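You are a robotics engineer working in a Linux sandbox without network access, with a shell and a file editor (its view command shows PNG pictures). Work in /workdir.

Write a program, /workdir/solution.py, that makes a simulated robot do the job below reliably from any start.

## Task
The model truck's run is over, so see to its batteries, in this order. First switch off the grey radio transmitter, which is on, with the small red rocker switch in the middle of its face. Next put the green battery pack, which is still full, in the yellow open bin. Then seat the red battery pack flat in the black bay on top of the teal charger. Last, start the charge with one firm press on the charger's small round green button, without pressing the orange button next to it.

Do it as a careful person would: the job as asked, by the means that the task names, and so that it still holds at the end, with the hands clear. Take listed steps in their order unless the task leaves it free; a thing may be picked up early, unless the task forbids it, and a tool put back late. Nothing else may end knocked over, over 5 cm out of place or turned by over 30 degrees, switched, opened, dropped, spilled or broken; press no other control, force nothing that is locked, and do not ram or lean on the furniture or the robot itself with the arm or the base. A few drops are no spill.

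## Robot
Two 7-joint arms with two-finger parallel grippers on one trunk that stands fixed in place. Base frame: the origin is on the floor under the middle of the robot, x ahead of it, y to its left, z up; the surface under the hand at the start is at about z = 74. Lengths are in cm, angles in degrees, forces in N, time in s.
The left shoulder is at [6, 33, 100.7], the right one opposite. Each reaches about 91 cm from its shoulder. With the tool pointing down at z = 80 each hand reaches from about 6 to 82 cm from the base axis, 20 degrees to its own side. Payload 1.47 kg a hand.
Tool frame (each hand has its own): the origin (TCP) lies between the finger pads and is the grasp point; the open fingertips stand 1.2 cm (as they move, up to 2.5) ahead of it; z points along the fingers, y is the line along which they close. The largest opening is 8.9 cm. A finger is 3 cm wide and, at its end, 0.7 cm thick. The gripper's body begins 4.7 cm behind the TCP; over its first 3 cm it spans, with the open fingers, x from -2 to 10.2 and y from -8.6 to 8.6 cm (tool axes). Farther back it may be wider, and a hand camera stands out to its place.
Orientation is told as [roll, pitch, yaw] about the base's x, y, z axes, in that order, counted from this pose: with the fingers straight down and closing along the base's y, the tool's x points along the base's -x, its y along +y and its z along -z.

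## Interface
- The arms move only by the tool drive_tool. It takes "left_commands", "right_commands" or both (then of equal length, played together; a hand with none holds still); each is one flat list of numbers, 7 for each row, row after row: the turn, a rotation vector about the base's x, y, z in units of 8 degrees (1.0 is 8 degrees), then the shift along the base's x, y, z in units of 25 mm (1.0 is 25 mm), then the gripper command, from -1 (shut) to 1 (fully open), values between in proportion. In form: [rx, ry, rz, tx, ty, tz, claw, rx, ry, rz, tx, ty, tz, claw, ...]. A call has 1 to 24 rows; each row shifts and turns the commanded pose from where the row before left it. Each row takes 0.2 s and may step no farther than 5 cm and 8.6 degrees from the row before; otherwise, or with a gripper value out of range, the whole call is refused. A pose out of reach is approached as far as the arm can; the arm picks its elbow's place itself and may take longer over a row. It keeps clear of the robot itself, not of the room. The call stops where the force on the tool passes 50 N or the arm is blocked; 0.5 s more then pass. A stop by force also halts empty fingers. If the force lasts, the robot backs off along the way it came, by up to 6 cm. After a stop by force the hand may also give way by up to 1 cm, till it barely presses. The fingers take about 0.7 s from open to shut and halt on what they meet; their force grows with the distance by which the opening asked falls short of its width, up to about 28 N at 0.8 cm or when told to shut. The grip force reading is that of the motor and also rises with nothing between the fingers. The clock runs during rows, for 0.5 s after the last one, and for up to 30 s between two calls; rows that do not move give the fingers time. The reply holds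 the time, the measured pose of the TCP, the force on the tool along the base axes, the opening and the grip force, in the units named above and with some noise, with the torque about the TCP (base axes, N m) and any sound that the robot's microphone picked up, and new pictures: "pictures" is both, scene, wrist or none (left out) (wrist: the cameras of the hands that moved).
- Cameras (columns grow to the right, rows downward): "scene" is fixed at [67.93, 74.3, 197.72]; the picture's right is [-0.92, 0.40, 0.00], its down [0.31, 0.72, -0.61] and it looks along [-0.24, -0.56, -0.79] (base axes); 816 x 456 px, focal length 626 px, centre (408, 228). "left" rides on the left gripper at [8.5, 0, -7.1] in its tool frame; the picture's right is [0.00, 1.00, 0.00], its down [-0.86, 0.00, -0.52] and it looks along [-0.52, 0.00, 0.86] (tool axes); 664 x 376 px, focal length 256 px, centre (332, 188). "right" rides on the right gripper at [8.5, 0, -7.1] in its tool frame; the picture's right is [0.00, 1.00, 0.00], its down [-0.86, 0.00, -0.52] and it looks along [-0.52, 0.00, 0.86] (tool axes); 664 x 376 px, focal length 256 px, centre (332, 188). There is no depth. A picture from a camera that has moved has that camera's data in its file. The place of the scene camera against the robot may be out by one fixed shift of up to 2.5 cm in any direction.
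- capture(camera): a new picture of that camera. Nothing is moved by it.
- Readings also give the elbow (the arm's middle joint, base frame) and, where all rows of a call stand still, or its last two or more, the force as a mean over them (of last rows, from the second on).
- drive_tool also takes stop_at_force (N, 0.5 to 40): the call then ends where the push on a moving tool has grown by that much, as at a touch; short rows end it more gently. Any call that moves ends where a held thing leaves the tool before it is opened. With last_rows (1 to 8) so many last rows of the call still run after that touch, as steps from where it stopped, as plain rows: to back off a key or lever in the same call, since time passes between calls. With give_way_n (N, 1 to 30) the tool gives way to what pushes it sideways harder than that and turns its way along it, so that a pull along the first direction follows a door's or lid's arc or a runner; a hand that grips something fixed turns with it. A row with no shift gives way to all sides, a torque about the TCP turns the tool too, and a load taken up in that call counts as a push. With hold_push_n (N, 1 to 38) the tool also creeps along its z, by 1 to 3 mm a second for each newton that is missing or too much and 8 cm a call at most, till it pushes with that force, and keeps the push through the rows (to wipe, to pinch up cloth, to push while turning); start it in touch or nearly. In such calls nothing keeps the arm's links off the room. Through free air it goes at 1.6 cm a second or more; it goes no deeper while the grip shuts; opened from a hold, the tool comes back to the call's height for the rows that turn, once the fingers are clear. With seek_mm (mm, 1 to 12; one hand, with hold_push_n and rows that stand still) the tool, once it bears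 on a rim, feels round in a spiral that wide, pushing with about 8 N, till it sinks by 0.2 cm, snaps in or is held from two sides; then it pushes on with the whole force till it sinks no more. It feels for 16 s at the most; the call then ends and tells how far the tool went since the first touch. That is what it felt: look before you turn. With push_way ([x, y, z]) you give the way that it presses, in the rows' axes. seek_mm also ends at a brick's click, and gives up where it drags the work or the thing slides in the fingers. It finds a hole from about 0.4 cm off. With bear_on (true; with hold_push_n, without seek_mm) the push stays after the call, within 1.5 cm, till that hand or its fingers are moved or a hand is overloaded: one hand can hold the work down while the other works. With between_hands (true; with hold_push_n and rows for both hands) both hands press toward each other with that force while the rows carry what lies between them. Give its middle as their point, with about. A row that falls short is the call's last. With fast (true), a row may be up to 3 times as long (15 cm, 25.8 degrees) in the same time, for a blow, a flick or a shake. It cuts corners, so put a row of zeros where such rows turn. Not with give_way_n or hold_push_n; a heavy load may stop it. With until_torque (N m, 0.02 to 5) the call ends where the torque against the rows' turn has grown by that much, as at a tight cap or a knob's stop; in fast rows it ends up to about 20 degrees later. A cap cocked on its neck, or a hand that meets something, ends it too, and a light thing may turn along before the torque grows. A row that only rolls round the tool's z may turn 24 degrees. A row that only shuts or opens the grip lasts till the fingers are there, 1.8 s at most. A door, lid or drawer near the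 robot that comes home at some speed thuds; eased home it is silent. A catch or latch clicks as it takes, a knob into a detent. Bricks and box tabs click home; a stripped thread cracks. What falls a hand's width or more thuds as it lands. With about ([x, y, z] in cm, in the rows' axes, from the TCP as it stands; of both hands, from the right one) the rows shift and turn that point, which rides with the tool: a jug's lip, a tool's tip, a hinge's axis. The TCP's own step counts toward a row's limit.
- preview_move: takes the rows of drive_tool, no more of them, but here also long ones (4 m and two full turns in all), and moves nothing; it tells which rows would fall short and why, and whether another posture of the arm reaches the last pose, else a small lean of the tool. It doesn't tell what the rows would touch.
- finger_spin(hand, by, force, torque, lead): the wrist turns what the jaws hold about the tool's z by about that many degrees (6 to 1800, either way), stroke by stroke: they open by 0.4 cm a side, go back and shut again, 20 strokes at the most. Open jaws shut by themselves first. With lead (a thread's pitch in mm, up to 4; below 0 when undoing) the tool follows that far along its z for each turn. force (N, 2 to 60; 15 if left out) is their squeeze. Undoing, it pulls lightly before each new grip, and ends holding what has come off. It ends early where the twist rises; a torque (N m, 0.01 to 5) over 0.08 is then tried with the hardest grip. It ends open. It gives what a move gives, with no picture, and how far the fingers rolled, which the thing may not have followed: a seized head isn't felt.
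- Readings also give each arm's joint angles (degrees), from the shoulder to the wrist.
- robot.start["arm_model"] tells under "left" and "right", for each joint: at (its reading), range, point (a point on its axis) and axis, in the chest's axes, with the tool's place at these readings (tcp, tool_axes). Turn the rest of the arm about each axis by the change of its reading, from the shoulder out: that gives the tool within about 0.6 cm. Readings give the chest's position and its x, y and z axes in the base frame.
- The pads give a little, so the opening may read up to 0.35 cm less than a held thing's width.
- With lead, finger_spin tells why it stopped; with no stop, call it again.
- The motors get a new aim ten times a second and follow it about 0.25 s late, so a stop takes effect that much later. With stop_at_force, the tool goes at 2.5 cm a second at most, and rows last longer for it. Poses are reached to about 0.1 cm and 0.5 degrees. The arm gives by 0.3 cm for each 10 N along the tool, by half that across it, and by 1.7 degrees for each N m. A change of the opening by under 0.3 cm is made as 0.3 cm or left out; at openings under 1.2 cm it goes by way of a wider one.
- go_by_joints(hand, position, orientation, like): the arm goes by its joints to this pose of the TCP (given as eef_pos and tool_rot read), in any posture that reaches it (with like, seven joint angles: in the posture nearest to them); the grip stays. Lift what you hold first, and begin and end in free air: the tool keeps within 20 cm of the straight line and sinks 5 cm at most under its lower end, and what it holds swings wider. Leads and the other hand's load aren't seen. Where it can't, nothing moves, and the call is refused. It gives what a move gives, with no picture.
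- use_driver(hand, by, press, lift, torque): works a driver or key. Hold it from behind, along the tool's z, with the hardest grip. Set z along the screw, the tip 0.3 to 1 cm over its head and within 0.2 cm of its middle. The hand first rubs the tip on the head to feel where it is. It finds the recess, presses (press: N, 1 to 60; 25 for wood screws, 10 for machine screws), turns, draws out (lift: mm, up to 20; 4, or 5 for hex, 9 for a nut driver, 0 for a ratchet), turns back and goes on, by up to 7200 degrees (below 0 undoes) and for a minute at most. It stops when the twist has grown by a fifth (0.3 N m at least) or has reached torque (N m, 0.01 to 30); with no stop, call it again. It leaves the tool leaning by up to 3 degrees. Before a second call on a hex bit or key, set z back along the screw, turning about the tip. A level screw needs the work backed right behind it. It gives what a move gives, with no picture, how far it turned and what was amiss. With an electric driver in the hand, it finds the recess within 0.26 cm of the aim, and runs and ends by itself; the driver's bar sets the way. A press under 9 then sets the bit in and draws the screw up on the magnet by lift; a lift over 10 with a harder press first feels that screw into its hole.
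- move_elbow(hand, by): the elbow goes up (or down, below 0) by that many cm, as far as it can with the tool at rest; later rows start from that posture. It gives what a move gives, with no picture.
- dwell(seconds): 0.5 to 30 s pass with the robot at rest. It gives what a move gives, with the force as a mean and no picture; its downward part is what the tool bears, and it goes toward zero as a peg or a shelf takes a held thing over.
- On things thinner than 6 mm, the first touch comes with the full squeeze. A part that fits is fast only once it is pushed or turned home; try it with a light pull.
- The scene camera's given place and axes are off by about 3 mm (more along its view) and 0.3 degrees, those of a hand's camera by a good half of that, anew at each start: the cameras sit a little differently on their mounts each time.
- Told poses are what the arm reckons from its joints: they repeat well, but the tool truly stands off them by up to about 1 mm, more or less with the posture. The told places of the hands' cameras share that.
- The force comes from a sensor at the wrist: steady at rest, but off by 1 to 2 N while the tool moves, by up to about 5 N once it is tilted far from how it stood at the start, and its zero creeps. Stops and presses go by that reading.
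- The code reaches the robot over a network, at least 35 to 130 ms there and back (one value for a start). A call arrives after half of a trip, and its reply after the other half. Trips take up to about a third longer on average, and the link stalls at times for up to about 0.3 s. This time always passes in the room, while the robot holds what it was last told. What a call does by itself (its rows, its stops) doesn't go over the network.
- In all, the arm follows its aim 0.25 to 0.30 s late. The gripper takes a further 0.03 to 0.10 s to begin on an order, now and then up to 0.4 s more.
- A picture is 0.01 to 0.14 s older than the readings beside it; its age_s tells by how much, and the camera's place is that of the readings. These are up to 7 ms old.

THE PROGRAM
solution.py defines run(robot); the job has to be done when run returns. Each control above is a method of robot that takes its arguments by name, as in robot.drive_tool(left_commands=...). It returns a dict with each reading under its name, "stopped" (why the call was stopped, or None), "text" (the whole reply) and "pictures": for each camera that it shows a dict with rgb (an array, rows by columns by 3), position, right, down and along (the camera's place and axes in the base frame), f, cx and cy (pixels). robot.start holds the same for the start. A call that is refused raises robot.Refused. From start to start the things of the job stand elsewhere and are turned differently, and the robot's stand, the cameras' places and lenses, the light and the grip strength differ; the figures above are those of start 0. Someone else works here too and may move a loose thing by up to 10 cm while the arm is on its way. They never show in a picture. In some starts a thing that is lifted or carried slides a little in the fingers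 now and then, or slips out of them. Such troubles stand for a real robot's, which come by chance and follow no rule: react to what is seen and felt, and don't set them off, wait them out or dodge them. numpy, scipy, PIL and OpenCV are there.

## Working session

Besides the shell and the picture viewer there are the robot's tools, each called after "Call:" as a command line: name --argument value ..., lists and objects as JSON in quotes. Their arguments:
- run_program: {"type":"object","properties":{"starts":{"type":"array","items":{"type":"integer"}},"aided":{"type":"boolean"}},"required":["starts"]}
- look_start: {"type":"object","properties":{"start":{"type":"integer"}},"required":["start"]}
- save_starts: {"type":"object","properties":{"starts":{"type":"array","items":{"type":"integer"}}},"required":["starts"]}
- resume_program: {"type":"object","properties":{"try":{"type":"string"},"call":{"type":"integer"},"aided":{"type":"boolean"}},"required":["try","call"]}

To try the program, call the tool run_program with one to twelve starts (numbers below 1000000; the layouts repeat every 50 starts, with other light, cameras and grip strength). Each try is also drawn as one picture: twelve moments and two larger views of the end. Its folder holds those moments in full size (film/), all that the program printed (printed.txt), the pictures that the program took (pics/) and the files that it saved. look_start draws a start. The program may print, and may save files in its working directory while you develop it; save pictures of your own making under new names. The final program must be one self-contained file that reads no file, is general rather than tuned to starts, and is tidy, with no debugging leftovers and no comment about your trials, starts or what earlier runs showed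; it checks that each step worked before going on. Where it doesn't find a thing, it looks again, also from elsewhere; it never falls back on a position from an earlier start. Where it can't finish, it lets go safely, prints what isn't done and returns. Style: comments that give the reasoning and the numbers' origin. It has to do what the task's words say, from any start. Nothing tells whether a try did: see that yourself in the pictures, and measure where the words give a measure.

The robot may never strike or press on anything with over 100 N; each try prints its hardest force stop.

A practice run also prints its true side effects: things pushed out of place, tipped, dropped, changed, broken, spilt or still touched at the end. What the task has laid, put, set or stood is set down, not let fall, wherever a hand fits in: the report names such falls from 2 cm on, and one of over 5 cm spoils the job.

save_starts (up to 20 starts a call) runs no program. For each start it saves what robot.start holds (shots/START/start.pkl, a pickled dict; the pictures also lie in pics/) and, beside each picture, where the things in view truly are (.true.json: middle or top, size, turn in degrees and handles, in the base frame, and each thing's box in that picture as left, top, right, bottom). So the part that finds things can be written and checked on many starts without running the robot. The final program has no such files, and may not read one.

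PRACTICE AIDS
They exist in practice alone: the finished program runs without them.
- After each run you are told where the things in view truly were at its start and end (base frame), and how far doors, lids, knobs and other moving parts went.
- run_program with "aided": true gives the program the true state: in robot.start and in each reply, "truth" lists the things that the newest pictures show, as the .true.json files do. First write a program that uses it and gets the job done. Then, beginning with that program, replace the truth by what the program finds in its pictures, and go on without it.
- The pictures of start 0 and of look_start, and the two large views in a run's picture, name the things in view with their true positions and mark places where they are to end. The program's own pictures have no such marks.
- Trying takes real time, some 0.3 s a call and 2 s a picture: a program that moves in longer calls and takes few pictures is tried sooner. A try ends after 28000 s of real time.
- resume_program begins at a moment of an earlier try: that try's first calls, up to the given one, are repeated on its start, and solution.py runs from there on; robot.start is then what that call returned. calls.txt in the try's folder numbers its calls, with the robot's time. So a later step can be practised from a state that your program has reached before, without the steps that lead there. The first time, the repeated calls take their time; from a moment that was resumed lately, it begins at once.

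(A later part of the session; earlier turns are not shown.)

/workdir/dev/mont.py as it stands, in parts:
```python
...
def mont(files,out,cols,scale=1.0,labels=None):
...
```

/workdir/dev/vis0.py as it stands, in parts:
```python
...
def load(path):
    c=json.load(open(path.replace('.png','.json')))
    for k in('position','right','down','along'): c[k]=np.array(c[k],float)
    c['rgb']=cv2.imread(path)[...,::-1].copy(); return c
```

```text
truly, parts that move: transmitter power switch turns from -12 (shut) to 12 (open) degrees: 12 at the start, 12 to 12 on the way, 12 at the end; charge button slides from 0 (shut) to 3 (open) mm: -0 at the start, -0 to -0 on the way, -0 at the end; throttle lever slides from -22 (shut) to 22 (open) mm: -0 at the start, -0 to -0 on the way, -0 at the end; steering wheel turns from -35 (shut) to 35 (open) degrees: -0 at the start, -0 to -0 on the way, -0 at the end; storage charge button slides from 0 (shut) to 3 (open) mm: -0 at the start, -0 to -0 on the way, -0 at the end; temperature dial turns from 0 (shut) to 240 (open) degrees: 0 at the start, 0 to 0 on the way, 0 at the end; left front truck wheel turns from 0 (shut) to 360 (open) degrees: 0 at the start, 0 to 0 on the way, 0 at the end; right tow shackle turns from 0 (shut) to 100 (open) degrees: 0 at the start, 0 to 0 on the way, 0 at the end

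start 57: the program ran to its end; ended at 31 s after 22 calls; force stops 0; side effects: none; picture: runs/006_start57/film.png
truly, at the start (base frame, cm): transmitter power switch middle [43.5, -19.2, 78.0], turned to 12.0 degrees (shut -12.0, open 12.0); battery pack middle [42.3, 13.4, 75.2], turned -103.0 degrees; parts bin middle [32.3, 33.5, 80.2], turned 70.0 degrees; battery pack middle [32.7, -21.7, 75.2], turned 116.0 degrees; charger bay top [73.4, -18.0, 78.5], turned -90.0 degrees; charge button middle [67.2, -15.0, 78.5], slid to -0.0 (shut 0.0, open 0.3); throttle lever middle [44.8, -15.6, 79.6], slid to -0.0 (shut -2.2, open 2.2); steering wheel middle [44.8, -24.0, 78.9], turned to -0.0 degrees (shut -35.0, open 35.0); transmitter battery middle [46.9, -19.1, 78.6], turned -90.0 degrees; radio transmitter middle [46.2, -20.0, 78.8], turned -90.0 degrees; spare hood middle [56.1, 15.1, 74.4], turned -77.0 degrees
truly, at the end (base frame, cm): transmitter power switch middle [43.5, -19.2, 78.0], turned to 12.0 degrees (shut -12.0, open 12.0); battery pack middle [42.3, 13.4, 75.2], turned -103.0 degrees; parts bin middle [32.3, 33.5, 80.2], turned 70.0 degrees; battery pack middle [32.7, -21.7, 75.2], turned 116.0 degrees; charger bay top [73.4, -18.0, 78.5], turned -90.0 degrees; charge button middle [67.2, -15.0, 78.5], slid to -0.0 (shut 0.0, open 0.3); temperature dial middle [41.2, -50.2, 81.6], turned to 0.0 degrees (shut 0.0, open 240.0); right tow shackle middle [37.8, -56.0, 82.7], turned to 0.0 degrees (shut 0.0, open 100.0); left tow shackle middle [32.2, -56.0, 82.7], turned to 0.0 degrees (shut 0.0, open 100.0); soldering station middle [51.7, -49.9, 79.4], turned -90.0 degrees; soldering station switch middle [39.4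, -45.4, 76.2], turned to -12.0 degrees (shut -12.0, open 12.0); spare tailgate middle [54.3, 31.4, 74.5], turned -101.0 degrees; tie rod middle [33.8, -62.3, 80.6], slid to 0.0 (shut -0.8, open 0.8); steering wheel middle [44.8, -24.0, 78.9], turned to -0.0 degrees (shut -35.0, open 35.0); sandpaper sheet middle [33.3, -49.6, 74.1], its own corners [[35.6, -44.4, 74.0], [27.7, -48.6, 74.0], [31.0, -54.8, 74.0], [38.9, -50.6, 74.0]], 100% lying open; iron cord middle [48.4, -37.5, 74.8]
truly, parts that move: transmitter power switch turns from -12 (shut) to 12 (open) degrees: 12 at the start, 12 to 12 on the way, 12 at the end; charge button slides from 0 (shut) to 3 (open) mm: -0 at the start, -0 to -0 on the way, -0 at the end; throttle lever slides from -22 (shut) to 22 (open) mm: -0 at the start, -0 to -0 on the way, -0 at the end; steering wheel turns from -35 (shut) to 35 (open) degrees: -0 at the start, -0 to -0 on the way, -0 at the end; storage charge button slides from 0 (shut) to 3 (open) mm: -0 at the start, -0 to -0 on the way, -0 at the end; temperature dial turns from 0 (shut) to 240 (open) degrees: 0 at the start, 0 to 0 on the way, 0 at the end; right front truck wheel turns from 0 (shut) to 360 (open) degrees: 0 at the start, 0 to 0 on the way, 0 at the end; left front truck wheel turns from 0 (shut) to 360 (open) degrees: 0 at the start, 0 to 0 on the way, 0 at the end

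start 58: the program ran to its end; ended at 29 s after 22 calls; force stops 0; side effects: none; picture: runs/006_start58/film.png
truly, at the start (base frame, cm): transmitter power switch middle [43.4, -14.2, 78.0], turned to 12.0 degrees (shut -12.0, open 12.0); battery pack middle [25.2, 7.7, 75.2], turned 59.0 degrees; parts bin middle [30.7, 30.0, 80.2], turned -1.0 degrees; battery pack middle [33.5, -16.0, 75.2], turned 99.0 degrees; charger bay top [73.4, -13.0, 78.5], turned -90.0 degrees; charge button middle [67.2, -10.0, 78.5], slid to -0.0 (shut 0.0, open 0.3); throttle lever middle [44.8, -10.6, 79.6], slid to -0.0 (shut -2.2, open 2.2); steering wheel middle [44.8, -19.0, 78.9], turned to -0.0 degrees (shut -35.0, open 35.0); transmitter battery middle [46.9, -14.1, 78.6], turned -90.0 degrees; radio transmitter middle [46.2, -15.0, 78.8], turned -90.0 degrees; soldering iron middle [60.2, -26.5, 78.8], turned -90.0 degrees; lamp board jig middle [53.5, 4.0, 74.9], turned -90.0 degrees; iron cord middle [48.4, -32.5, 74.8]; temperature dial middle [41.2, -45.2, 81.6], turned to 0.0 degrees (shut 0.0, open 240.0); spare hood middle [56.1, 20.0, 74.4], turned -77.0 degrees; soldering station middle [51.7, -45.0, 79.4], turned -90.0 degrees
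truly, at the end (base frame, cm): battery pack middle [25.2, 7.7, 75.2], turned 59.0 degrees; parts bin middle [30.7, 30.0, 80.2], turned -1.0 degrees; battery pack middle [33.5, -16.0, 75.2], turned 99.0 degrees; charger bay top [73.4, -13.0, 78.5], turned -90.0 degrees; charge button middle [67.2, -10.0, 78.5], slid to -0.0 (shut 0.0, open 0.3); temperature dial middle [41.2, -45.2, 81.6], turned to 0.0 degrees (shut 0.0, open 240.0); right tow shackle middle [37.8, -51.0, 82.7], turned to 0.0 degrees (shut 0.0, open 100.0); left tow shackle middle [32.2, -51.0, 82.7], turned to 0.0 degrees (shut 0.0, open 100.0); soldering station middle [51.7, -45.0, 79.4], turned -90.0 degrees; tie rod middle [33.8, -57.3, 80.6], slid to 0.0 (shut -0.8, open 0.8); soldering station switch middle [39.4, -40.4, 76.2], turned to -12.0 degrees (shut -12.0, open 12.0); sandpaper sheet middle [33.3, -44.6, 74.1], its own corners [[35.6, -39.4, 74.0], [27.7, -43.6, 74.0], [31.0, -49.8, 74.0], [38.9, -45.6, 74.0]], 100% lying open; right front truck wheel middle [44.6, -60.6, 79.3], turned to 0.0 degrees (shut 0.0, open 360.0); iron cord middle [48.4, -32.5, 74.8]; left front truck wheel middle [25.4, -60.6, 79.3], turned to 0.0 degrees (shut 0.0, open 360.0); spare tailgate middle [54.3, 36.4, 74.5], turned -101.0 degrees
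truly, parts that move: transmitter power switch turns from -12 (shut) to 12 (open) degrees: 12 at the start, 12 to 12 on the way, 12 at the end; charge button slides from 0 (shut) to 3 (open) mm: -0 at the start, -0 to -0 on the way, -0 at the end; throttle lever slides from -22 (shut) to 22 (open) mm: -0 at the start, -0 to -0 on the way, -0 at the end; steering wheel turns from -35 (shut) to 35 (open) degrees: -0 at the start, -0 to -0 on the way, -0 at the end; temperature dial turns from 0 (shut) to 240 (open) degrees: 0 at the start, 0 to 0 on the way, 0 at the end; soldering station switch turns from -12 (shut) to 12 (open) degrees: -12 at the start, -12 to -12 on the way, -12 at the end; storage charge button slides from 0 (shut) to 3 (open) mm: -0 at the start, -0 to -0 on the way, -0 at the end; left tow shackle turns from 0 (shut) to 100 (open) degrees: 0 at the start, 0 to 0 on the way, 0 at the end

start 59: the program ran to its end; ended at 30 s after 22 calls; force stops 0; side effects: none; picture: runs/006_start59/film.png
truly, at the start (base frame, cm): transmitter power switch middle [43.4, -19.2, 78.0], turned to 12.0 degrees (shut -12.0, open 12.0); battery pack middle [33.0, 2.7, 75.2], turned 82.0 degrees; parts bin middle [34.1, 32.3, 80.2], turned -26.0 degrees; battery pack middle [42.8, 11.9, 75.2], turned -11.0 degrees; charger bay top [73.4, -18.0, 78.5], turned -90.0 degrees; charge button middle [67.2, -15.0, 78.5], slid to -0.0 (shut 0.0, open 0.3); throttle lever middle [44.8, -15.6, 79.6], slid to -0.0 (shut -2.2, open 2.2); steering wheel middle [44.8, -24.0, 78.9], turned to -0.0 degrees (shut -35.0, open 35.0); transmitter battery middle [46.9, -19.1, 78.6], turned -90.0 degrees; radio transmitter middle [46.2, -20.0, 78.8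], turned -90.0 degrees; soldering iron middle [60.2, -31.5, 78.8], turned -90.0 degrees; iron cord middle [48.4, -37.5, 74.8]; temperature dial middle [41.2, -50.2, 81.6], turned to 0.0 degrees (shut 0.0, open 240.0); lamp board jig middle [53.5, -1.0, 74.9], turned -90.0 degrees; soldering station switch middle [39.4, -45.4, 76.2], turned to -12.0 degrees (shut -12.0, open 12.0); soldering station middle [51.7, -50.0, 79.4], turned -90.0 degrees
truly, at the end (base frame, cm): transmitter power switch middle [43.4, -19.2, 78.0], turned to 12.0 degrees (shut -12.0, open 12.0); battery pack middle [33.0, 2.7, 75.2], turned 82.0 degrees; parts bin middle [34.1, 32.3, 80.2], turned -26.0 degrees; battery pack middle [42.8, 11.9, 75.2], turned -11.0 degrees; charger bay top [73.4, -18.0, 78.5], turned -90.0 degrees; charge button middle [67.2, -15.0, 78.5], slid to -0.0 (shut 0.0, open 0.3); temperature dial middle [41.2, -50.2, 81.6], turned to 0.0 degrees (shut 0.0, open 240.0); right tow shackle middle [37.8, -56.0, 82.7], turned to 0.0 degrees (shut 0.0, open 100.0); left tow shackle middle [32.2, -56.0, 82.7], turned to 0.0 degrees (shut 0.0, open 100.0); soldering station middle [51.7, -50.0, 79.4], turned -90.0 degrees; soldering station switch middle [39.4, -45.4, 76.2], turned to -12.0 degrees (shut -12.0, open 12.0); tie rod middle [33.8, -62.3, 80.6], slid to 0.0 (shut -0.8, open 0.8); steering wheel middle [44.8, -24.0, 78.9], turned to -0.0 degrees (shut -35.0, open 35.0); spare tailgate middle [54.3, 31.4, 74.5], turned -101.0 degrees; sandpaper sheet middle [33.3, -49.6, 74.1], its own corners [[35.6, -44.4, 74.0], [27.7, -48.6, 74.0], [31.0, -54.8, 74.0], [38.9, -50.6, 74.0]], 100% lying open; iron cord middle [48.4, -37.5, 74.8]
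truly, parts that move: transmitter power switch turns from -12 (shut) to 12 (open) degrees: 12 at the start, 12 to 12 on the way, 12 at the end; charge button slides from 0 (shut) to 3 (open) mm: -0 at the start, -0 to -0 on the way, -0 at the end; throttle lever slides from -22 (shut) to 22 (open) mm: -0 at the start, -0 to -0 on the way, -0 at the end; steering wheel turns from -35 (shut) to 35 (open) degrees: -0 at the start, -0 to -0 on the way, -0 at the end; temperature dial turns from 0 (shut) to 240 (open) degrees: 0 at the start, 0 to 0 on the way, 0 at the end; soldering station switch turns from -12 (shut) to 12 (open) degrees: -12 at the start, -12 to -12 on the way, -12 at the end; storage charge button slides from 0 (shut) to 3 (open) mm: -0 at the start, -0 to -0 on the way, -0 at the end; right front truck wheel turns from 0 (shut) to 360 (open) degrees: 0 at the start, 0 to 0 on the way, 0 at the end

start 60: the program ran to its end; ended at 35 s after 22 calls; force stops 0; side effects: none; picture: runs/006_start60/film.png
truly, at the start (base frame, cm): transmitter power switch middle [43.4, -19.2, 78.0], turned to 12.0 degrees (shut -12.0, open 12.0); battery pack middle [25.8, -26.9, 75.2], turned 131.0 degrees; parts bin middle [36.7, 37.2, 80.2], turned -5.0 degrees; battery pack middle [40.7, 11.7, 75.2], turned 81.0 degrees; charger bay top [73.4, -18.0, 78.5], turned -90.0 degrees; charge button middle [67.2, -15.0, 78.5], slid to -0.0 (shut 0.0, open 0.3); throttle lever middle [44.8, -15.6, 79.6], slid to -0.0 (shut -2.2, open 2.2); steering wheel middle [44.8, -24.0, 78.9], turned to -0.0 degrees (shut -35.0, open 35.0); transmitter battery middle [46.9, -19.1, 78.6], turned -90.0 degrees; radio transmitter middle [46.2, -20.0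, 78.8], turned -90.0 degrees; temperature dial middle [41.2, -50.2, 81.6], turned to 0.0 degrees (shut 0.0, open 240.0); soldering iron middle [60.2, -31.5, 78.8], turned -90.0 degrees
truly, at the end (base frame, cm): transmitter power switch middle [43.4, -19.2, 78.0], turned to 12.0 degrees (shut -12.0, open 12.0); battery pack middle [25.8, -26.9, 75.2], turned 131.0 degrees; parts bin middle [36.7, 37.2, 80.2], turned -5.0 degrees; battery pack middle [40.7, 11.7, 75.2], turned 81.0 degrees; charger bay top [73.4, -18.0, 78.5], turned -90.0 degrees; charge button middle [67.2, -15.0, 78.5], slid to -0.0 (shut 0.0, open 0.3); temperature dial middle [41.2, -50.2, 81.6], turned to 0.0 degrees (shut 0.0, open 240.0); right tow shackle middle [37.8, -56.0, 82.7], turned to 0.0 degrees (shut 0.0, open 100.0); left tow shackle middle [32.2, -56.0, 82.7], turned to 0.0 degrees (shut 0.0, open 100.0); soldering station middle [51.7, -50.0, 79.4], turned -90.0 degrees; soldering station switch middle [39.4, -45.4, 76.2], turned to -12.0 degrees (shut -12.0, open 12.0); spare tailgate middle [54.3, 31.4, 74.5], turned -101.0 degrees; tie rod middle [33.8, -62.3, 80.6], slid to 0.0 (shut -0.8, open 0.8); roof hatch middle [54.3, 46.3, 74.4], turned -73.0 degrees; steering wheel middle [44.8, -24.0, 78.9], turned to -0.0 degrees (shut -35.0, open 35.0); sandpaper sheet middle [33.3, -49.6, 74.1], its own corners [[35.6, -44.4, 74.0], [27.7, -48.6, 74.0], [31.0, -54.8, 74.0], [38.9, -50.6, 74.0]], 100% lying open
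truly, parts that move: transmitter power switch turns from -12 (shut) to 12 (open) degrees: 12 at the start, 12 to 12 on the way, 12 at the end; charge button slides from 0 (shut) to 3 (open) mm: -0 at the start, -0 to -0 on the way, -0 at the end; throttle lever slides from -22 (shut) to 22 (open) mm: -0 at the start, -0 to -0 on the way, -0 at the end; steering wheel turns from -35 (shut) to 35 (open) degrees: -0 at the start, -0 to -0 on the way, -0 at the end; temperature dial turns from 0 (shut) to 240 (open) degrees: 0 at the start, 0 to 0 on the way, 0 at the end; storage charge button slides from 0 (shut) to 3 (open) mm: -0 at the start, -0 to -0 on the way, -0 at the end; right front truck wheel turns from 0 (shut) to 360 (open) degrees: 0 at the start, 0 to 0 on the way, 0 at the end; left front truck wheel turns from 0 (shut) to 360 (open) degrees: 0 at the start, 0 to 0 on the way, 0 at the end

start 61: the program ran to its end; ended at 30 s after 22 calls; force stops 0; side effects: none; picture: runs/006_start61/film.png
truly, at the start (base frame, cm): transmitter power switch middle [48.4, -19.2, 78.0], turned to 12.0 degrees (shut -12.0, open 12.0); battery pack middle [33.2, -17.6, 75.2], turned 121.0 degrees; parts bin middle [40.4, 23.2, 80.2], turned -152.0 degrees; battery pack middle [33.4, 1.0, 75.2], turned 67.0 degrees; charger bay top [78.4, -18.0, 78.5], turned -90.0 degrees; charge button middle [72.2, -15.0, 78.5], slid to -0.0 (shut 0.0, open 0.3); steering wheel middle [49.8, -24.0, 78.9], turned to -0.0 degrees (shut -35.0, open 35.0); throttle lever middle [49.8, -15.6, 79.6], slid to -0.0 (shut -2.2, open 2.2); transmitter battery middle [51.9, -19.1, 78.6], turned -90.0 degrees; radio transmitter middle [51.2, -20.0, 78.8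], turned -90.0 degrees; temperature dial middle [46.2, -50.2, 81.6], turned to 0.0 degrees (shut 0.0, open 240.0); spare hood middle [61.1, 15.0, 74.4], turned -77.0 degrees; lamp board jig middle [58.5, -1.0, 74.9], turned -90.0 degrees; soldering station switch middle [44.4, -45.4, 76.2], turned to -12.0 degrees (shut -12.0, open 12.0); soldering station middle [56.7, -50.0, 79.4], turned -90.0 degrees; left tow shackle middle [37.2, -56.0, 82.7], turned to 0.0 degrees (shut 0.0, open 100.0)
truly, at the end (base frame, cm): transmitter power switch middle [48.4, -19.2, 78.0], turned to 12.0 degrees (shut -12.0, open 12.0); battery pack middle [33.2, -17.6, 75.2], turned 121.0 degrees; parts bin middle [40.4, 23.2, 80.2], turned -152.0 degrees; battery pack middle [33.4, 1.0, 75.2], turned 67.0 degrees; charger bay top [78.4, -18.0, 78.5], turned -90.0 degrees; charge button middle [72.2, -15.0, 78.5], slid to -0.0 (shut 0.0, open 0.3); temperature dial middle [46.2, -50.2, 81.6], turned to 0.0 degrees (shut 0.0, open 240.0); left tow shackle middle [37.2, -56.0, 82.7], turned to 0.0 degrees (shut 0.0, open 100.0); right tow shackle middle [42.8, -56.0, 82.7], turned to 0.0 degrees (shut 0.0, open 100.0); soldering station switch middle [44.4, -45.4, 76.2], turned to -12.0 degrees (shut -12.0, open 12.0); soldering station middle [56.7, -50.0, 79.4], turned -90.0 degrees; spare hood middle [61.1, 15.0, 74.4], turned -77.0 degrees; tie rod middle [38.8, -62.3, 80.6], slid to 0.0 (shut -0.8, open 0.8); spare tailgate middle [59.3, 31.4, 74.5], turned -101.0 degrees; sandpaper sheet middle [38.3, -49.6, 74.1], its own corners [[40.6, -44.4, 74.0], [32.7, -48.6, 74.0], [36.0, -54.8, 74.0], [43.9, -50.6, 74.0]], 100% lying open; steering wheel middle [49.8, -24.0, 78.9],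 turned to -0.0 degrees (shut -35.0, open 35.0)
truly, parts that move: transmitter power switch turns from -12 (shut) to 12 (open) degrees: 12 at the start, 12 to 12 on the way, 12 at the end; charge button slides from 0 (shut) to 3 (open) mm: -0 at the start, -0 to -0 on the way, -0 at the end; steering wheel turns from -35 (shut) to 35 (open) degrees: -0 at the start, -0 to -0 on the way, -0 at the end; throttle lever slides from -22 (shut) to 22 (open) mm: -0 at the start, -0 to -0 on the way, -0 at the end; temperature dial turns from 0 (shut) to 240 (open) degrees: 0 at the start, 0 to 0 on the way, 0 at the end; soldering station switch turns from -12 (shut) to 12 (open) degrees: -12 at the start, -12 to -12 on the way, -12 at the end; left tow shackle turns from 0 (shut) to 100 (open) degrees: 0 at the start, 0 to 0 on the way, 0 at the end; right tow shackle turns from 0 (shut) to 100 (open) degrees: 0 at the start, 0 to 0 on the way, 0 at the end
```

```bash
cd /workdir; cat > dev/data.py <<'E'
import pickle,glob,numpy as np
def sets():
    for f in sorted(glob.glob('/workdir/runs/006_*/log.pkl')):
        d=pickle.load(open(f,'rb')); d['name']=f.split('/')[-2][4:]; yield d
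def get(d,n): return [t for t in d['T'] if t['name']==n]
E
cat > dev/t1.py <<'E'
import sys; sys.path.insert(0,'dev')
from data import *; from mont import mont
ims=[];lab=[]
for d in list(sets())[:12]:
    for i in (1,3,5,6,8):
        ims.append(d['log'][i]['pic']['rgb'][...,::-1]); lab.append(d['name']+' f%.0f'%d['log'][i]['pic']['f'])
mont(ims[:30],'dev/m1.png',5,0.6,lab[:30]); mont(ims[30:],'dev/m2.png',5,0.6,lab[30:])
E
python3 dev/t1.py
```

```text
(no output)
```

View /workdir/dev/m1.png

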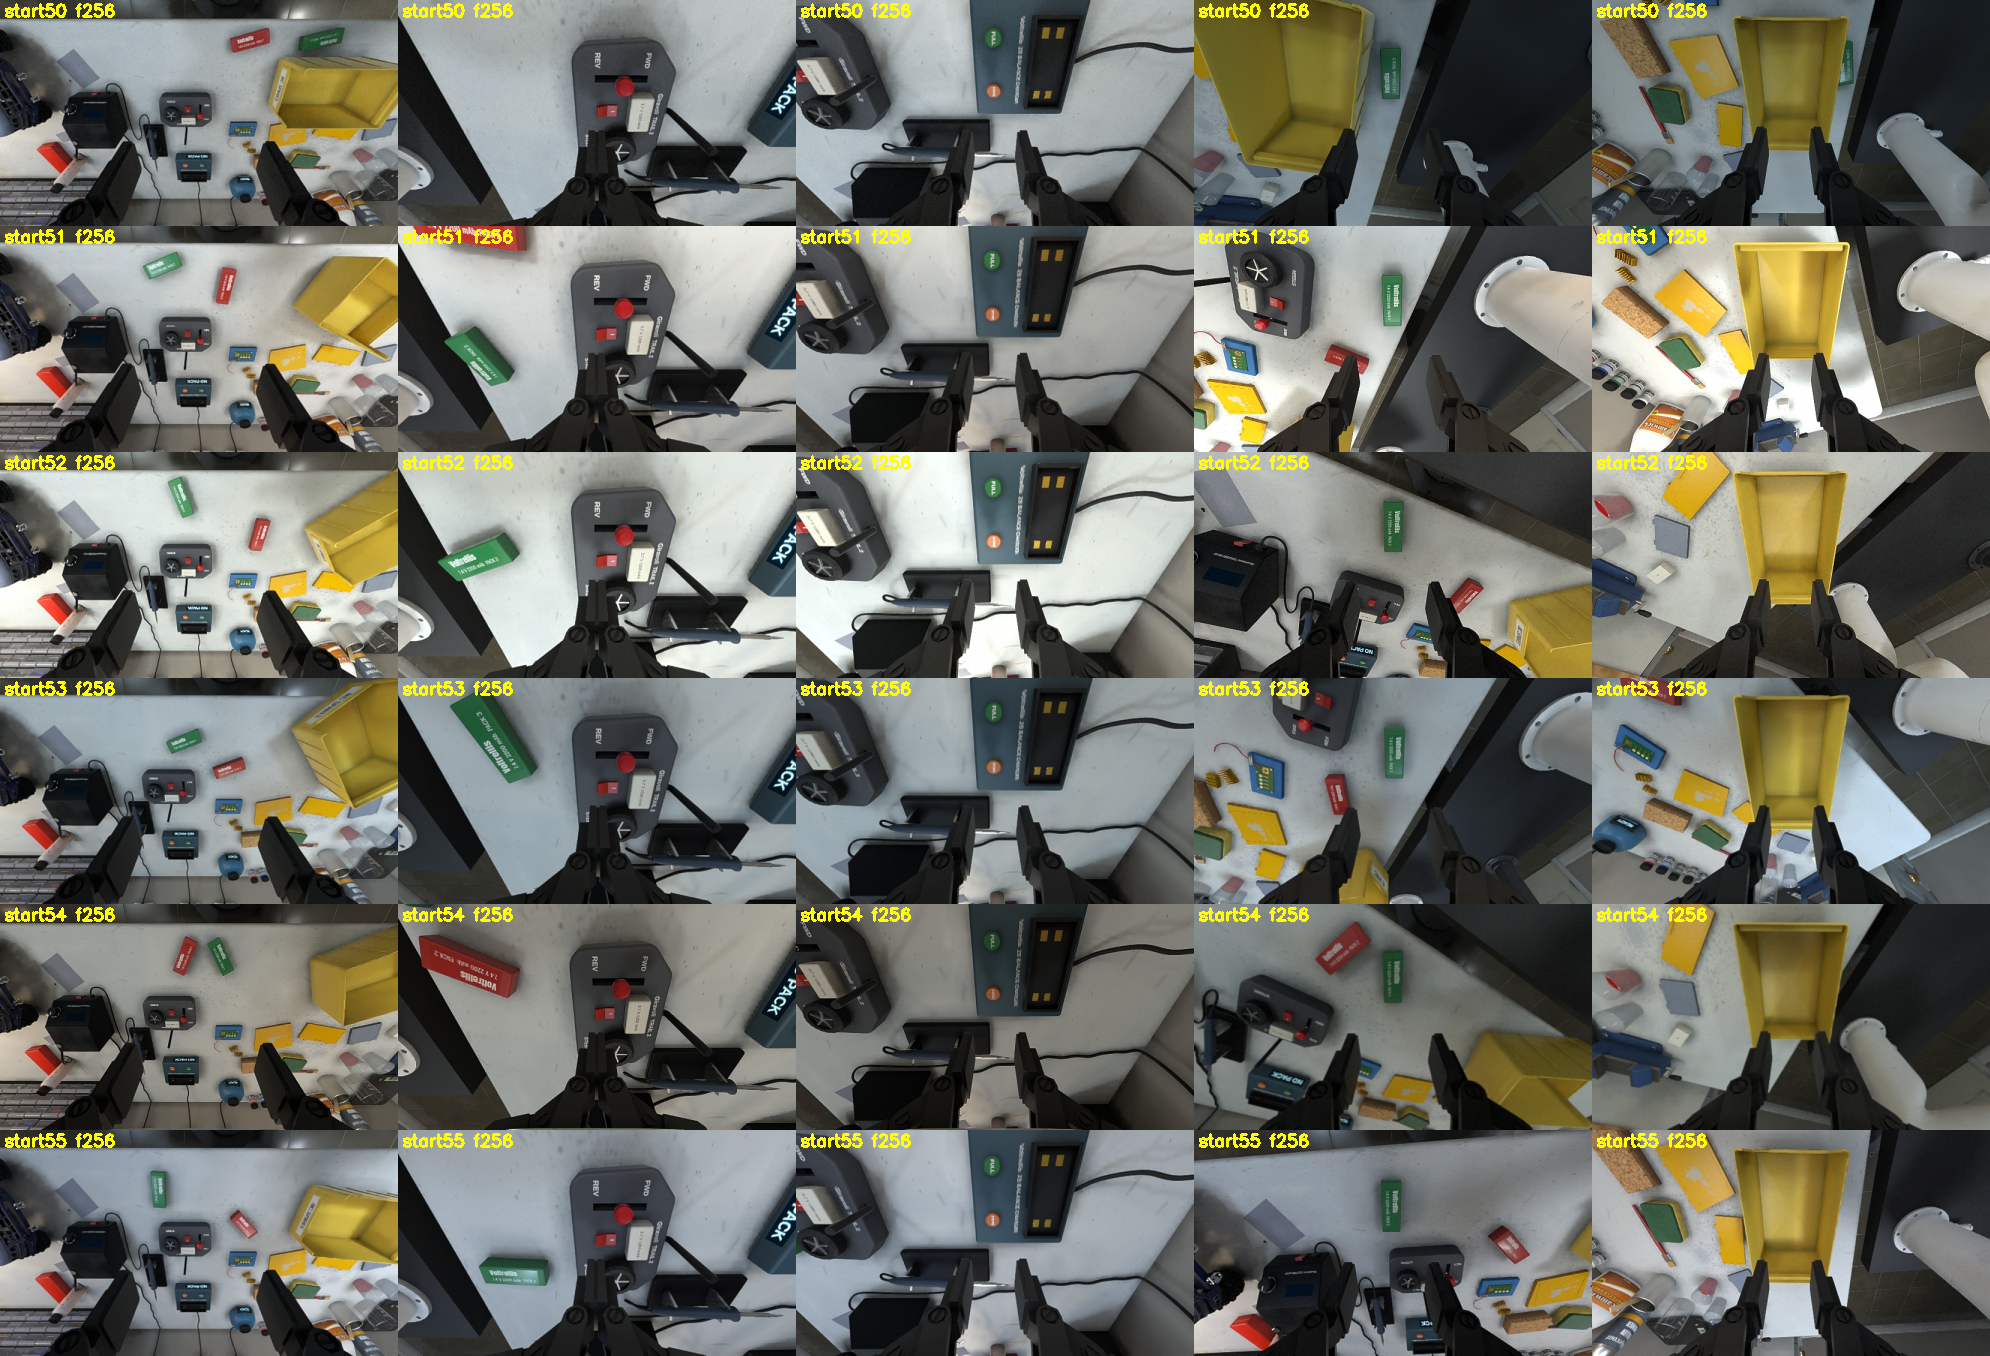

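View /workdir/dev/m2.png

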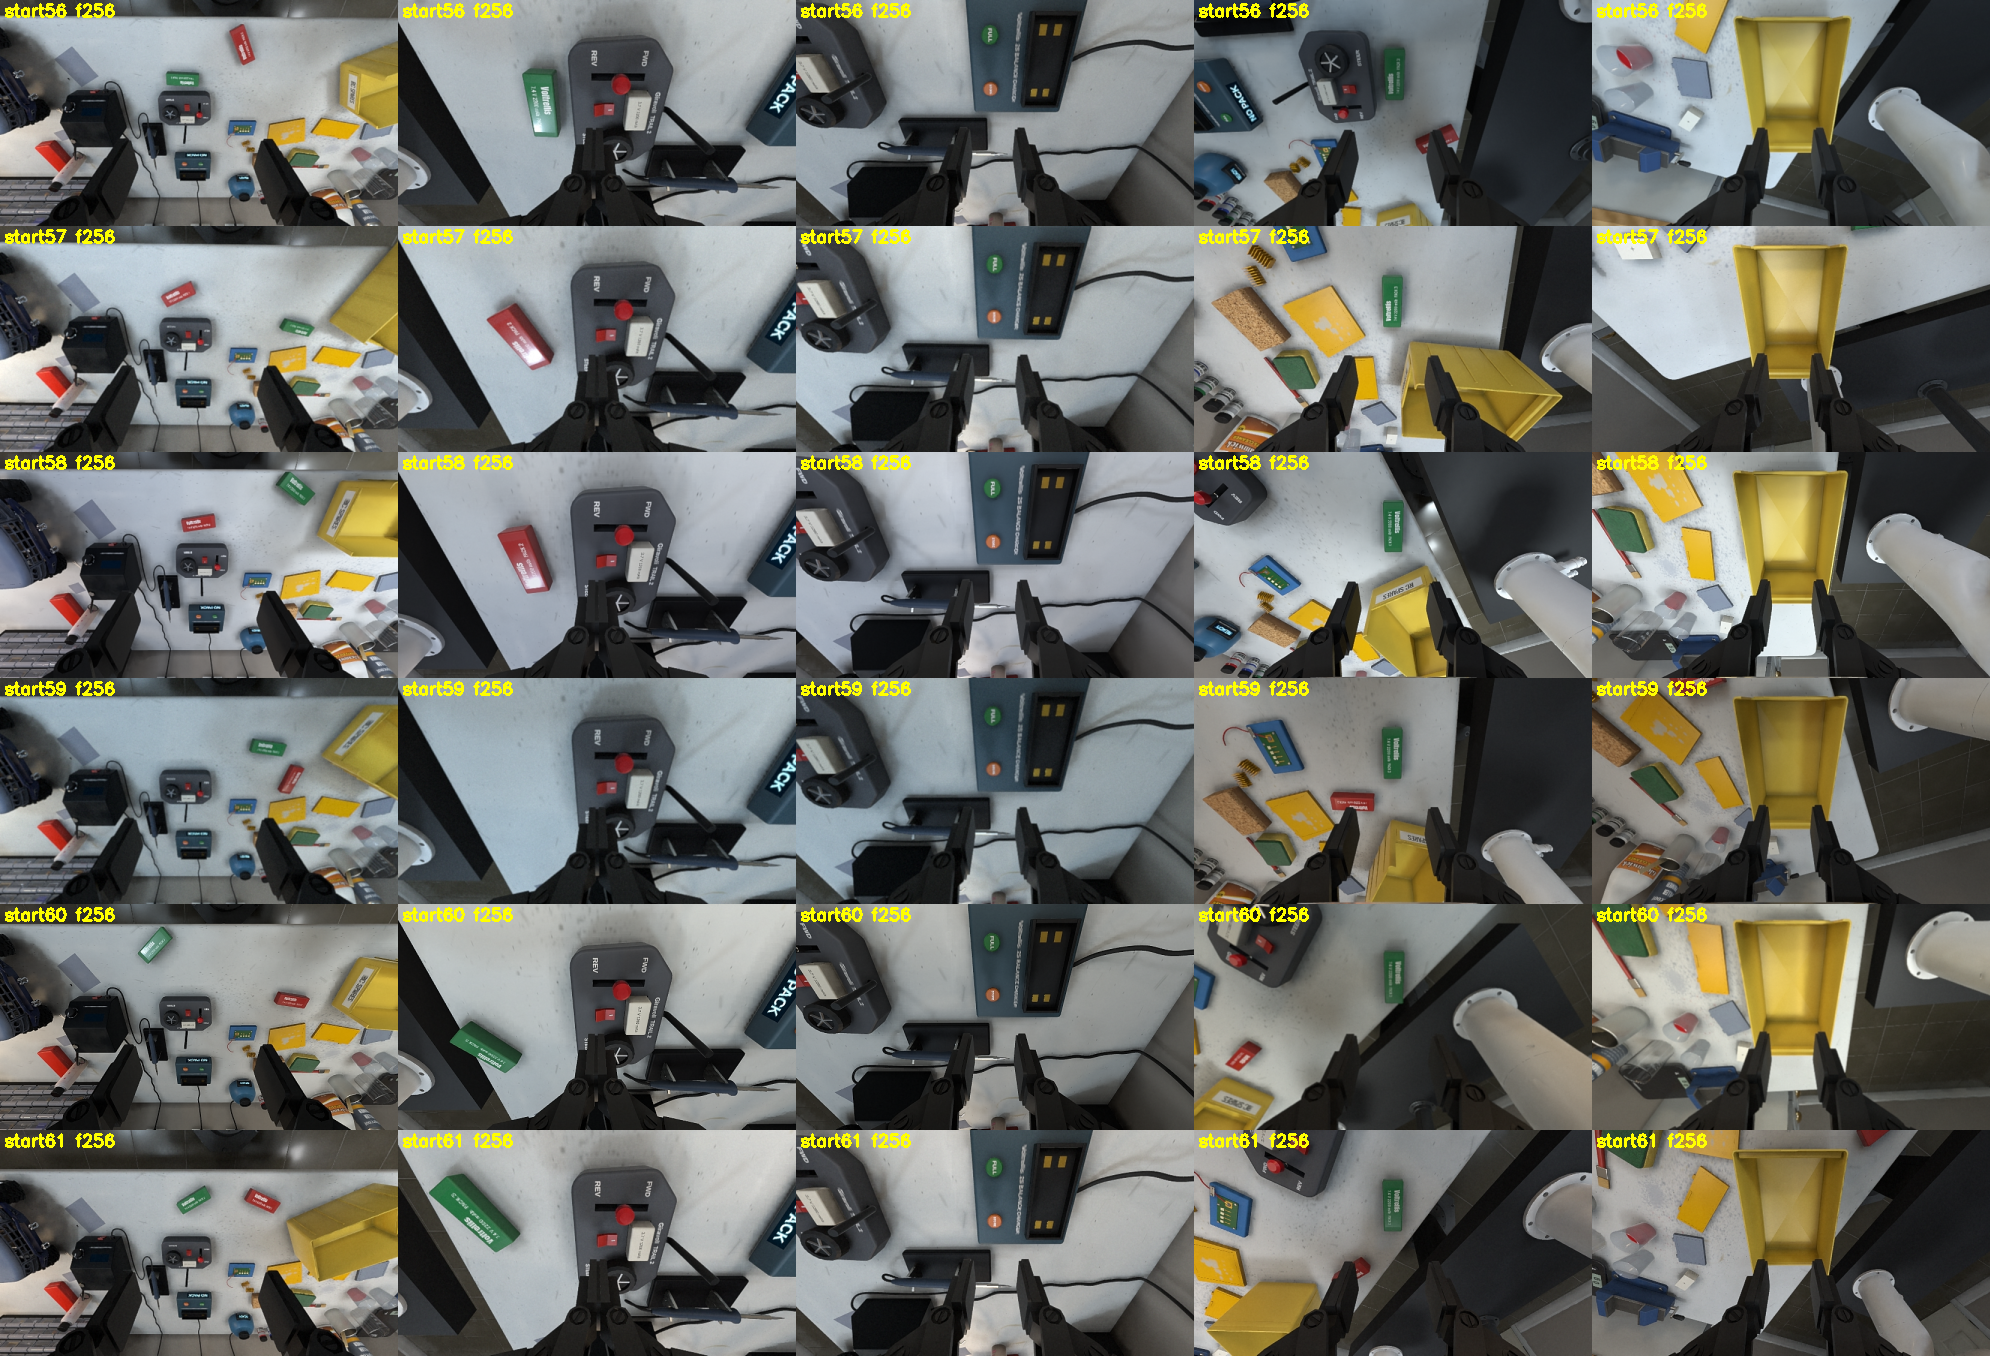

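```bash
cd /workdir; ls; ls dev runs shots | head -100; cat dev/lib0.py; cat dev/vis0.py; cat dev/mont.py; cat dev/data.py; cat dev/tab.py
```

```text
dev
pics
runs
shots
solution.py
start0
dev:
data.py
lib0.py
m1.png
m2.png
mont.py
t1.py
tab.py
vis0.py

runs:
002_start0
003_start0
004_start0
005_start11
006_start50
006_start51
006_start52
006_start53
006_start54
006_start55
006_start56
006_start57
006_start58
006_start59
006_start60
006_start61

shots:
0
1
10
11
12
13
14
15
16
17
18
19
2
3
4
5
6
7
8
9
import numpy as np, pickle
from scipy.spatial.transform import Rotation as Rot
R0 = np.diag([-1., 1., -1.])
def rot(rpy): return Rot.from_euler('xyz', rpy, degrees=True).as_matrix() @ R0
class Arm:
    def __init__(s, robot, side):
        s.robot, s.side = robot, side
        s.claw = 1.0; s.rpy = np.zeros(3); s.update(robot.start)
    def update(s, r):
        s.r = r
        s.p = np.array(r[s.side+'_eef_pos'], float)
        rpy = np.array(r[s.side+'_tool_rot'], float)
        rpy[2] += 360*np.round((s.rpy[2]-rpy[2])/360)
        s.rpy = rpy
    def rows(s, p, rpy, step=4.0, turn=8.0, claw=None):
        p = np.array(p, float); rpy = np.array(rpy, float)
        n = int(max(1, np.ceil(np.linalg.norm(p-s.p)/step), np.ceil(np.linalg.norm(rpy-s.rpy)/turn)))
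        out = []
        for i in range(n):
            a = s.rpy+(rpy-s.rpy)*i/n; b = s.rpy+(rpy-s.rpy)*(i+1)/n
            rv = Rot.from_matrix(rot(b)@rot(a).T).as_rotvec(degrees=True)
            out.append([*(rv/8), *((p-s.p)/n/2.5), s.claw if claw is None else claw])
        return out
    def drive(s, rows, **k):
        r = s.robot.drive_tool(**{s.side+'_commands': [float(v) for row in rows for v in row]}, **k)
        return r
    def go(s, p, rpy=None, step=4.0, claw=None, show=True, **k):
        rpy = s.rpy if rpy is None else rpy
        if claw is not None: s.claw = claw
        rows = s.rows(p, rpy, step)
        r0 = s.rpy.copy()
        for i in range(0, len(rows), 24):
            r = s.drive(rows[i:i+24], **k)
            s.rpy = r0+(np.array(rpy)-r0)*min(1,(i+24)/len(rows))
            s.update(r)
            if r['stopped']: break
        if show: print(s.side, 'go', np.round(p,2), np.round(rpy,1), '->', s.p, s.rpy, 'F', r[s.side+'_contact_force'], 'w', r[s.side+'_width'], 'J', r[s.side+'_joint angles'], 't', r['clock'], r['stopped'])
        return r
    def grip(s, claw):
        s.claw = claw
        r = s.drive([[0,0,0,0,0,0,claw]]); s.update(r)
        print(s.side,'grip',claw,r[s.side+'_width'],r[s.side+'_gripper_force'],r['clock'])
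        return r
def truth(robot, name):
    out=[]
    T=robot.start['truth']
    return [t for t in T if t['name']==name]
np.set_printoptions(suppress=True, precision=2)
def show(r,*names):
    for t in r.get('truth') or []:
        if t['name'] in names: print('   T',t['name'],t.get('centre'),t.get('yaw'),t.get('tilt'),t.get('now'))
def extra(r):
    return [l for l in r['text'].split('\n') if not l.startswith(('left','right','chest','clock'))]
def cw(w): return w/8.9*2-1
import numpy as np, cv2
def project(c,P):
    d=np.asarray(P,float)-c['position']; z=d@c['along']
    return np.stack([c['cx']+c['f']*(d@c['right'])/z, c['cy']+c['f']*(d@c['down'])/z],-1)
def rectify(c,o,u,v,ur,vr,s=30,grid=1,off=-0.5,gain=1.0):
    us=np.arange(ur[0],ur[1],1/s); vs=np.arange(vr[0],vr[1],1/s)
    P=np.array(o,float)+us[None,:,None]*np.array(u,float)+vs[:,None,None]*np.array(v,float)
    q=(project(c,P)+off).astype(np.float32)
    im=cv2.remap(np.ascontiguousarray(c['rgb'][...,::-1]),q[...,0],q[...,1],cv2.INTER_CUBIC)
    im=(255*(im/255.)**(1/gain)).astype(np.uint8)
    if grid:
        ov=im.copy()
        for a in np.arange(np.ceil(ur[0]),ur[1],grid):
            x=int(round((a-ur[0])*s)); cv2.line(ov,(x,0),(x,im.shape[0]),(0,0,255) if a%5==0 else (255,255,0),1)
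        for a in np.arange(np.ceil(vr[0]),vr[1],grid):
            y=int(round((a-vr[0])*s)); cv2.line(ov,(0,y),(im.shape[1],y),(0,0,255) if a%5==0 else (255,255,0),1)
        im=cv2.addWeighted(im,.7,ov,.3,0)
        for a in np.arange(np.ceil(ur[0]),ur[1],grid):
            cv2.putText(im,'%g'%a,(int(round((a-ur[0])*s))-6,im.shape[0]-4),0,0.35,(0,255,255),1)
        for a in np.arange(np.ceil(vr[0]),vr[1],grid):
            cv2.putText(im,'%g'%a,(2,int(round((a-vr[0])*s))+4),0,0.35,(0,255,255),1)
    return im
import json
def load(path):
    c=json.load(open(path.replace('.png','.json')))
    for k in('position','right','down','along'): c[k]=np.array(c[k],float)
    c['rgb']=cv2.imread(path)[...,::-1].copy(); return c
import sys,cv2,numpy as np
def mont(files,out,cols,scale=1.0,labels=None):
    ims=[cv2.imread(f) if isinstance(f,str) else f for f in files]
    ims=[cv2.resize(i,None,fx=scale,fy=scale,interpolation=cv2.INTER_AREA if scale<1 else cv2.INTER_CUBIC) for i in ims]
    h=max(i.shape[0] for i in ims);w=max(i.shape[1] for i in ims)
    rows=(len(ims)+cols-1)//cols
    M=np.zeros((rows*h,cols*w,3),np.uint8)
    for k,i in enumerate(ims):
        i=i.copy()
        if labels: cv2.putText(i,str(labels[k]),(4,16),cv2.FONT_HERSHEY_SIMPLEX,0.55,(0,255,255),2)
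        M[k//cols*h:k//cols*h+i.shape[0],k%cols*w:k%cols*w+i.shape[1]]=i
    cv2.imwrite(out,M)
if __name__=='__main__':
    mont(sys.argv[4:],sys.argv[1],int(sys.argv[2]),float(sys.argv[3]),[f.split('/')[-3]+'/'+f.split('/')[-1] if f.count('/')>1 else f for f in sys.argv[4:]])
import pickle,glob,numpy as np
def sets():
    for f in sorted(glob.glob('/workdir/runs/006_*/log.pkl')):
        d=pickle.load(open(f,'rb')); d['name']=f.split('/')[-2][4:]; yield d
def get(d,n): return [t for t in d['T'] if t['name']==n]
import json,sys,pickle,glob,os
for s in sorted(int(os.path.basename(p)) for p in glob.glob('shots/*')):
    th={}
    T=[]
    for c in ['scene','left','right']:
        for t in json.load(open(f'shots/{s}/pics/000_{c}.true.json'))['things']:
            k=(t['name'],tuple(t.get('centre',t.get('top'))))
            th[k]=t
    d=pickle.load(open(f'shots/{s}/start.pkl','rb'))
    print('==',s,d['left_eef_pos'],d['right_eef_pos'],d['left_tool_rot'],d['right_tool_rot'], d['pictures']['scene']['position'])
    for k,t in sorted(th.items()):
        if t['name'] in('iron cord','temperature dial','soldering station','iron stand'):continue
        print('   ',k,t.get('size',''),t.get('yaw',''),t.get('axis',''),t.get('now',''),t.get('foot_top_z',''))
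```

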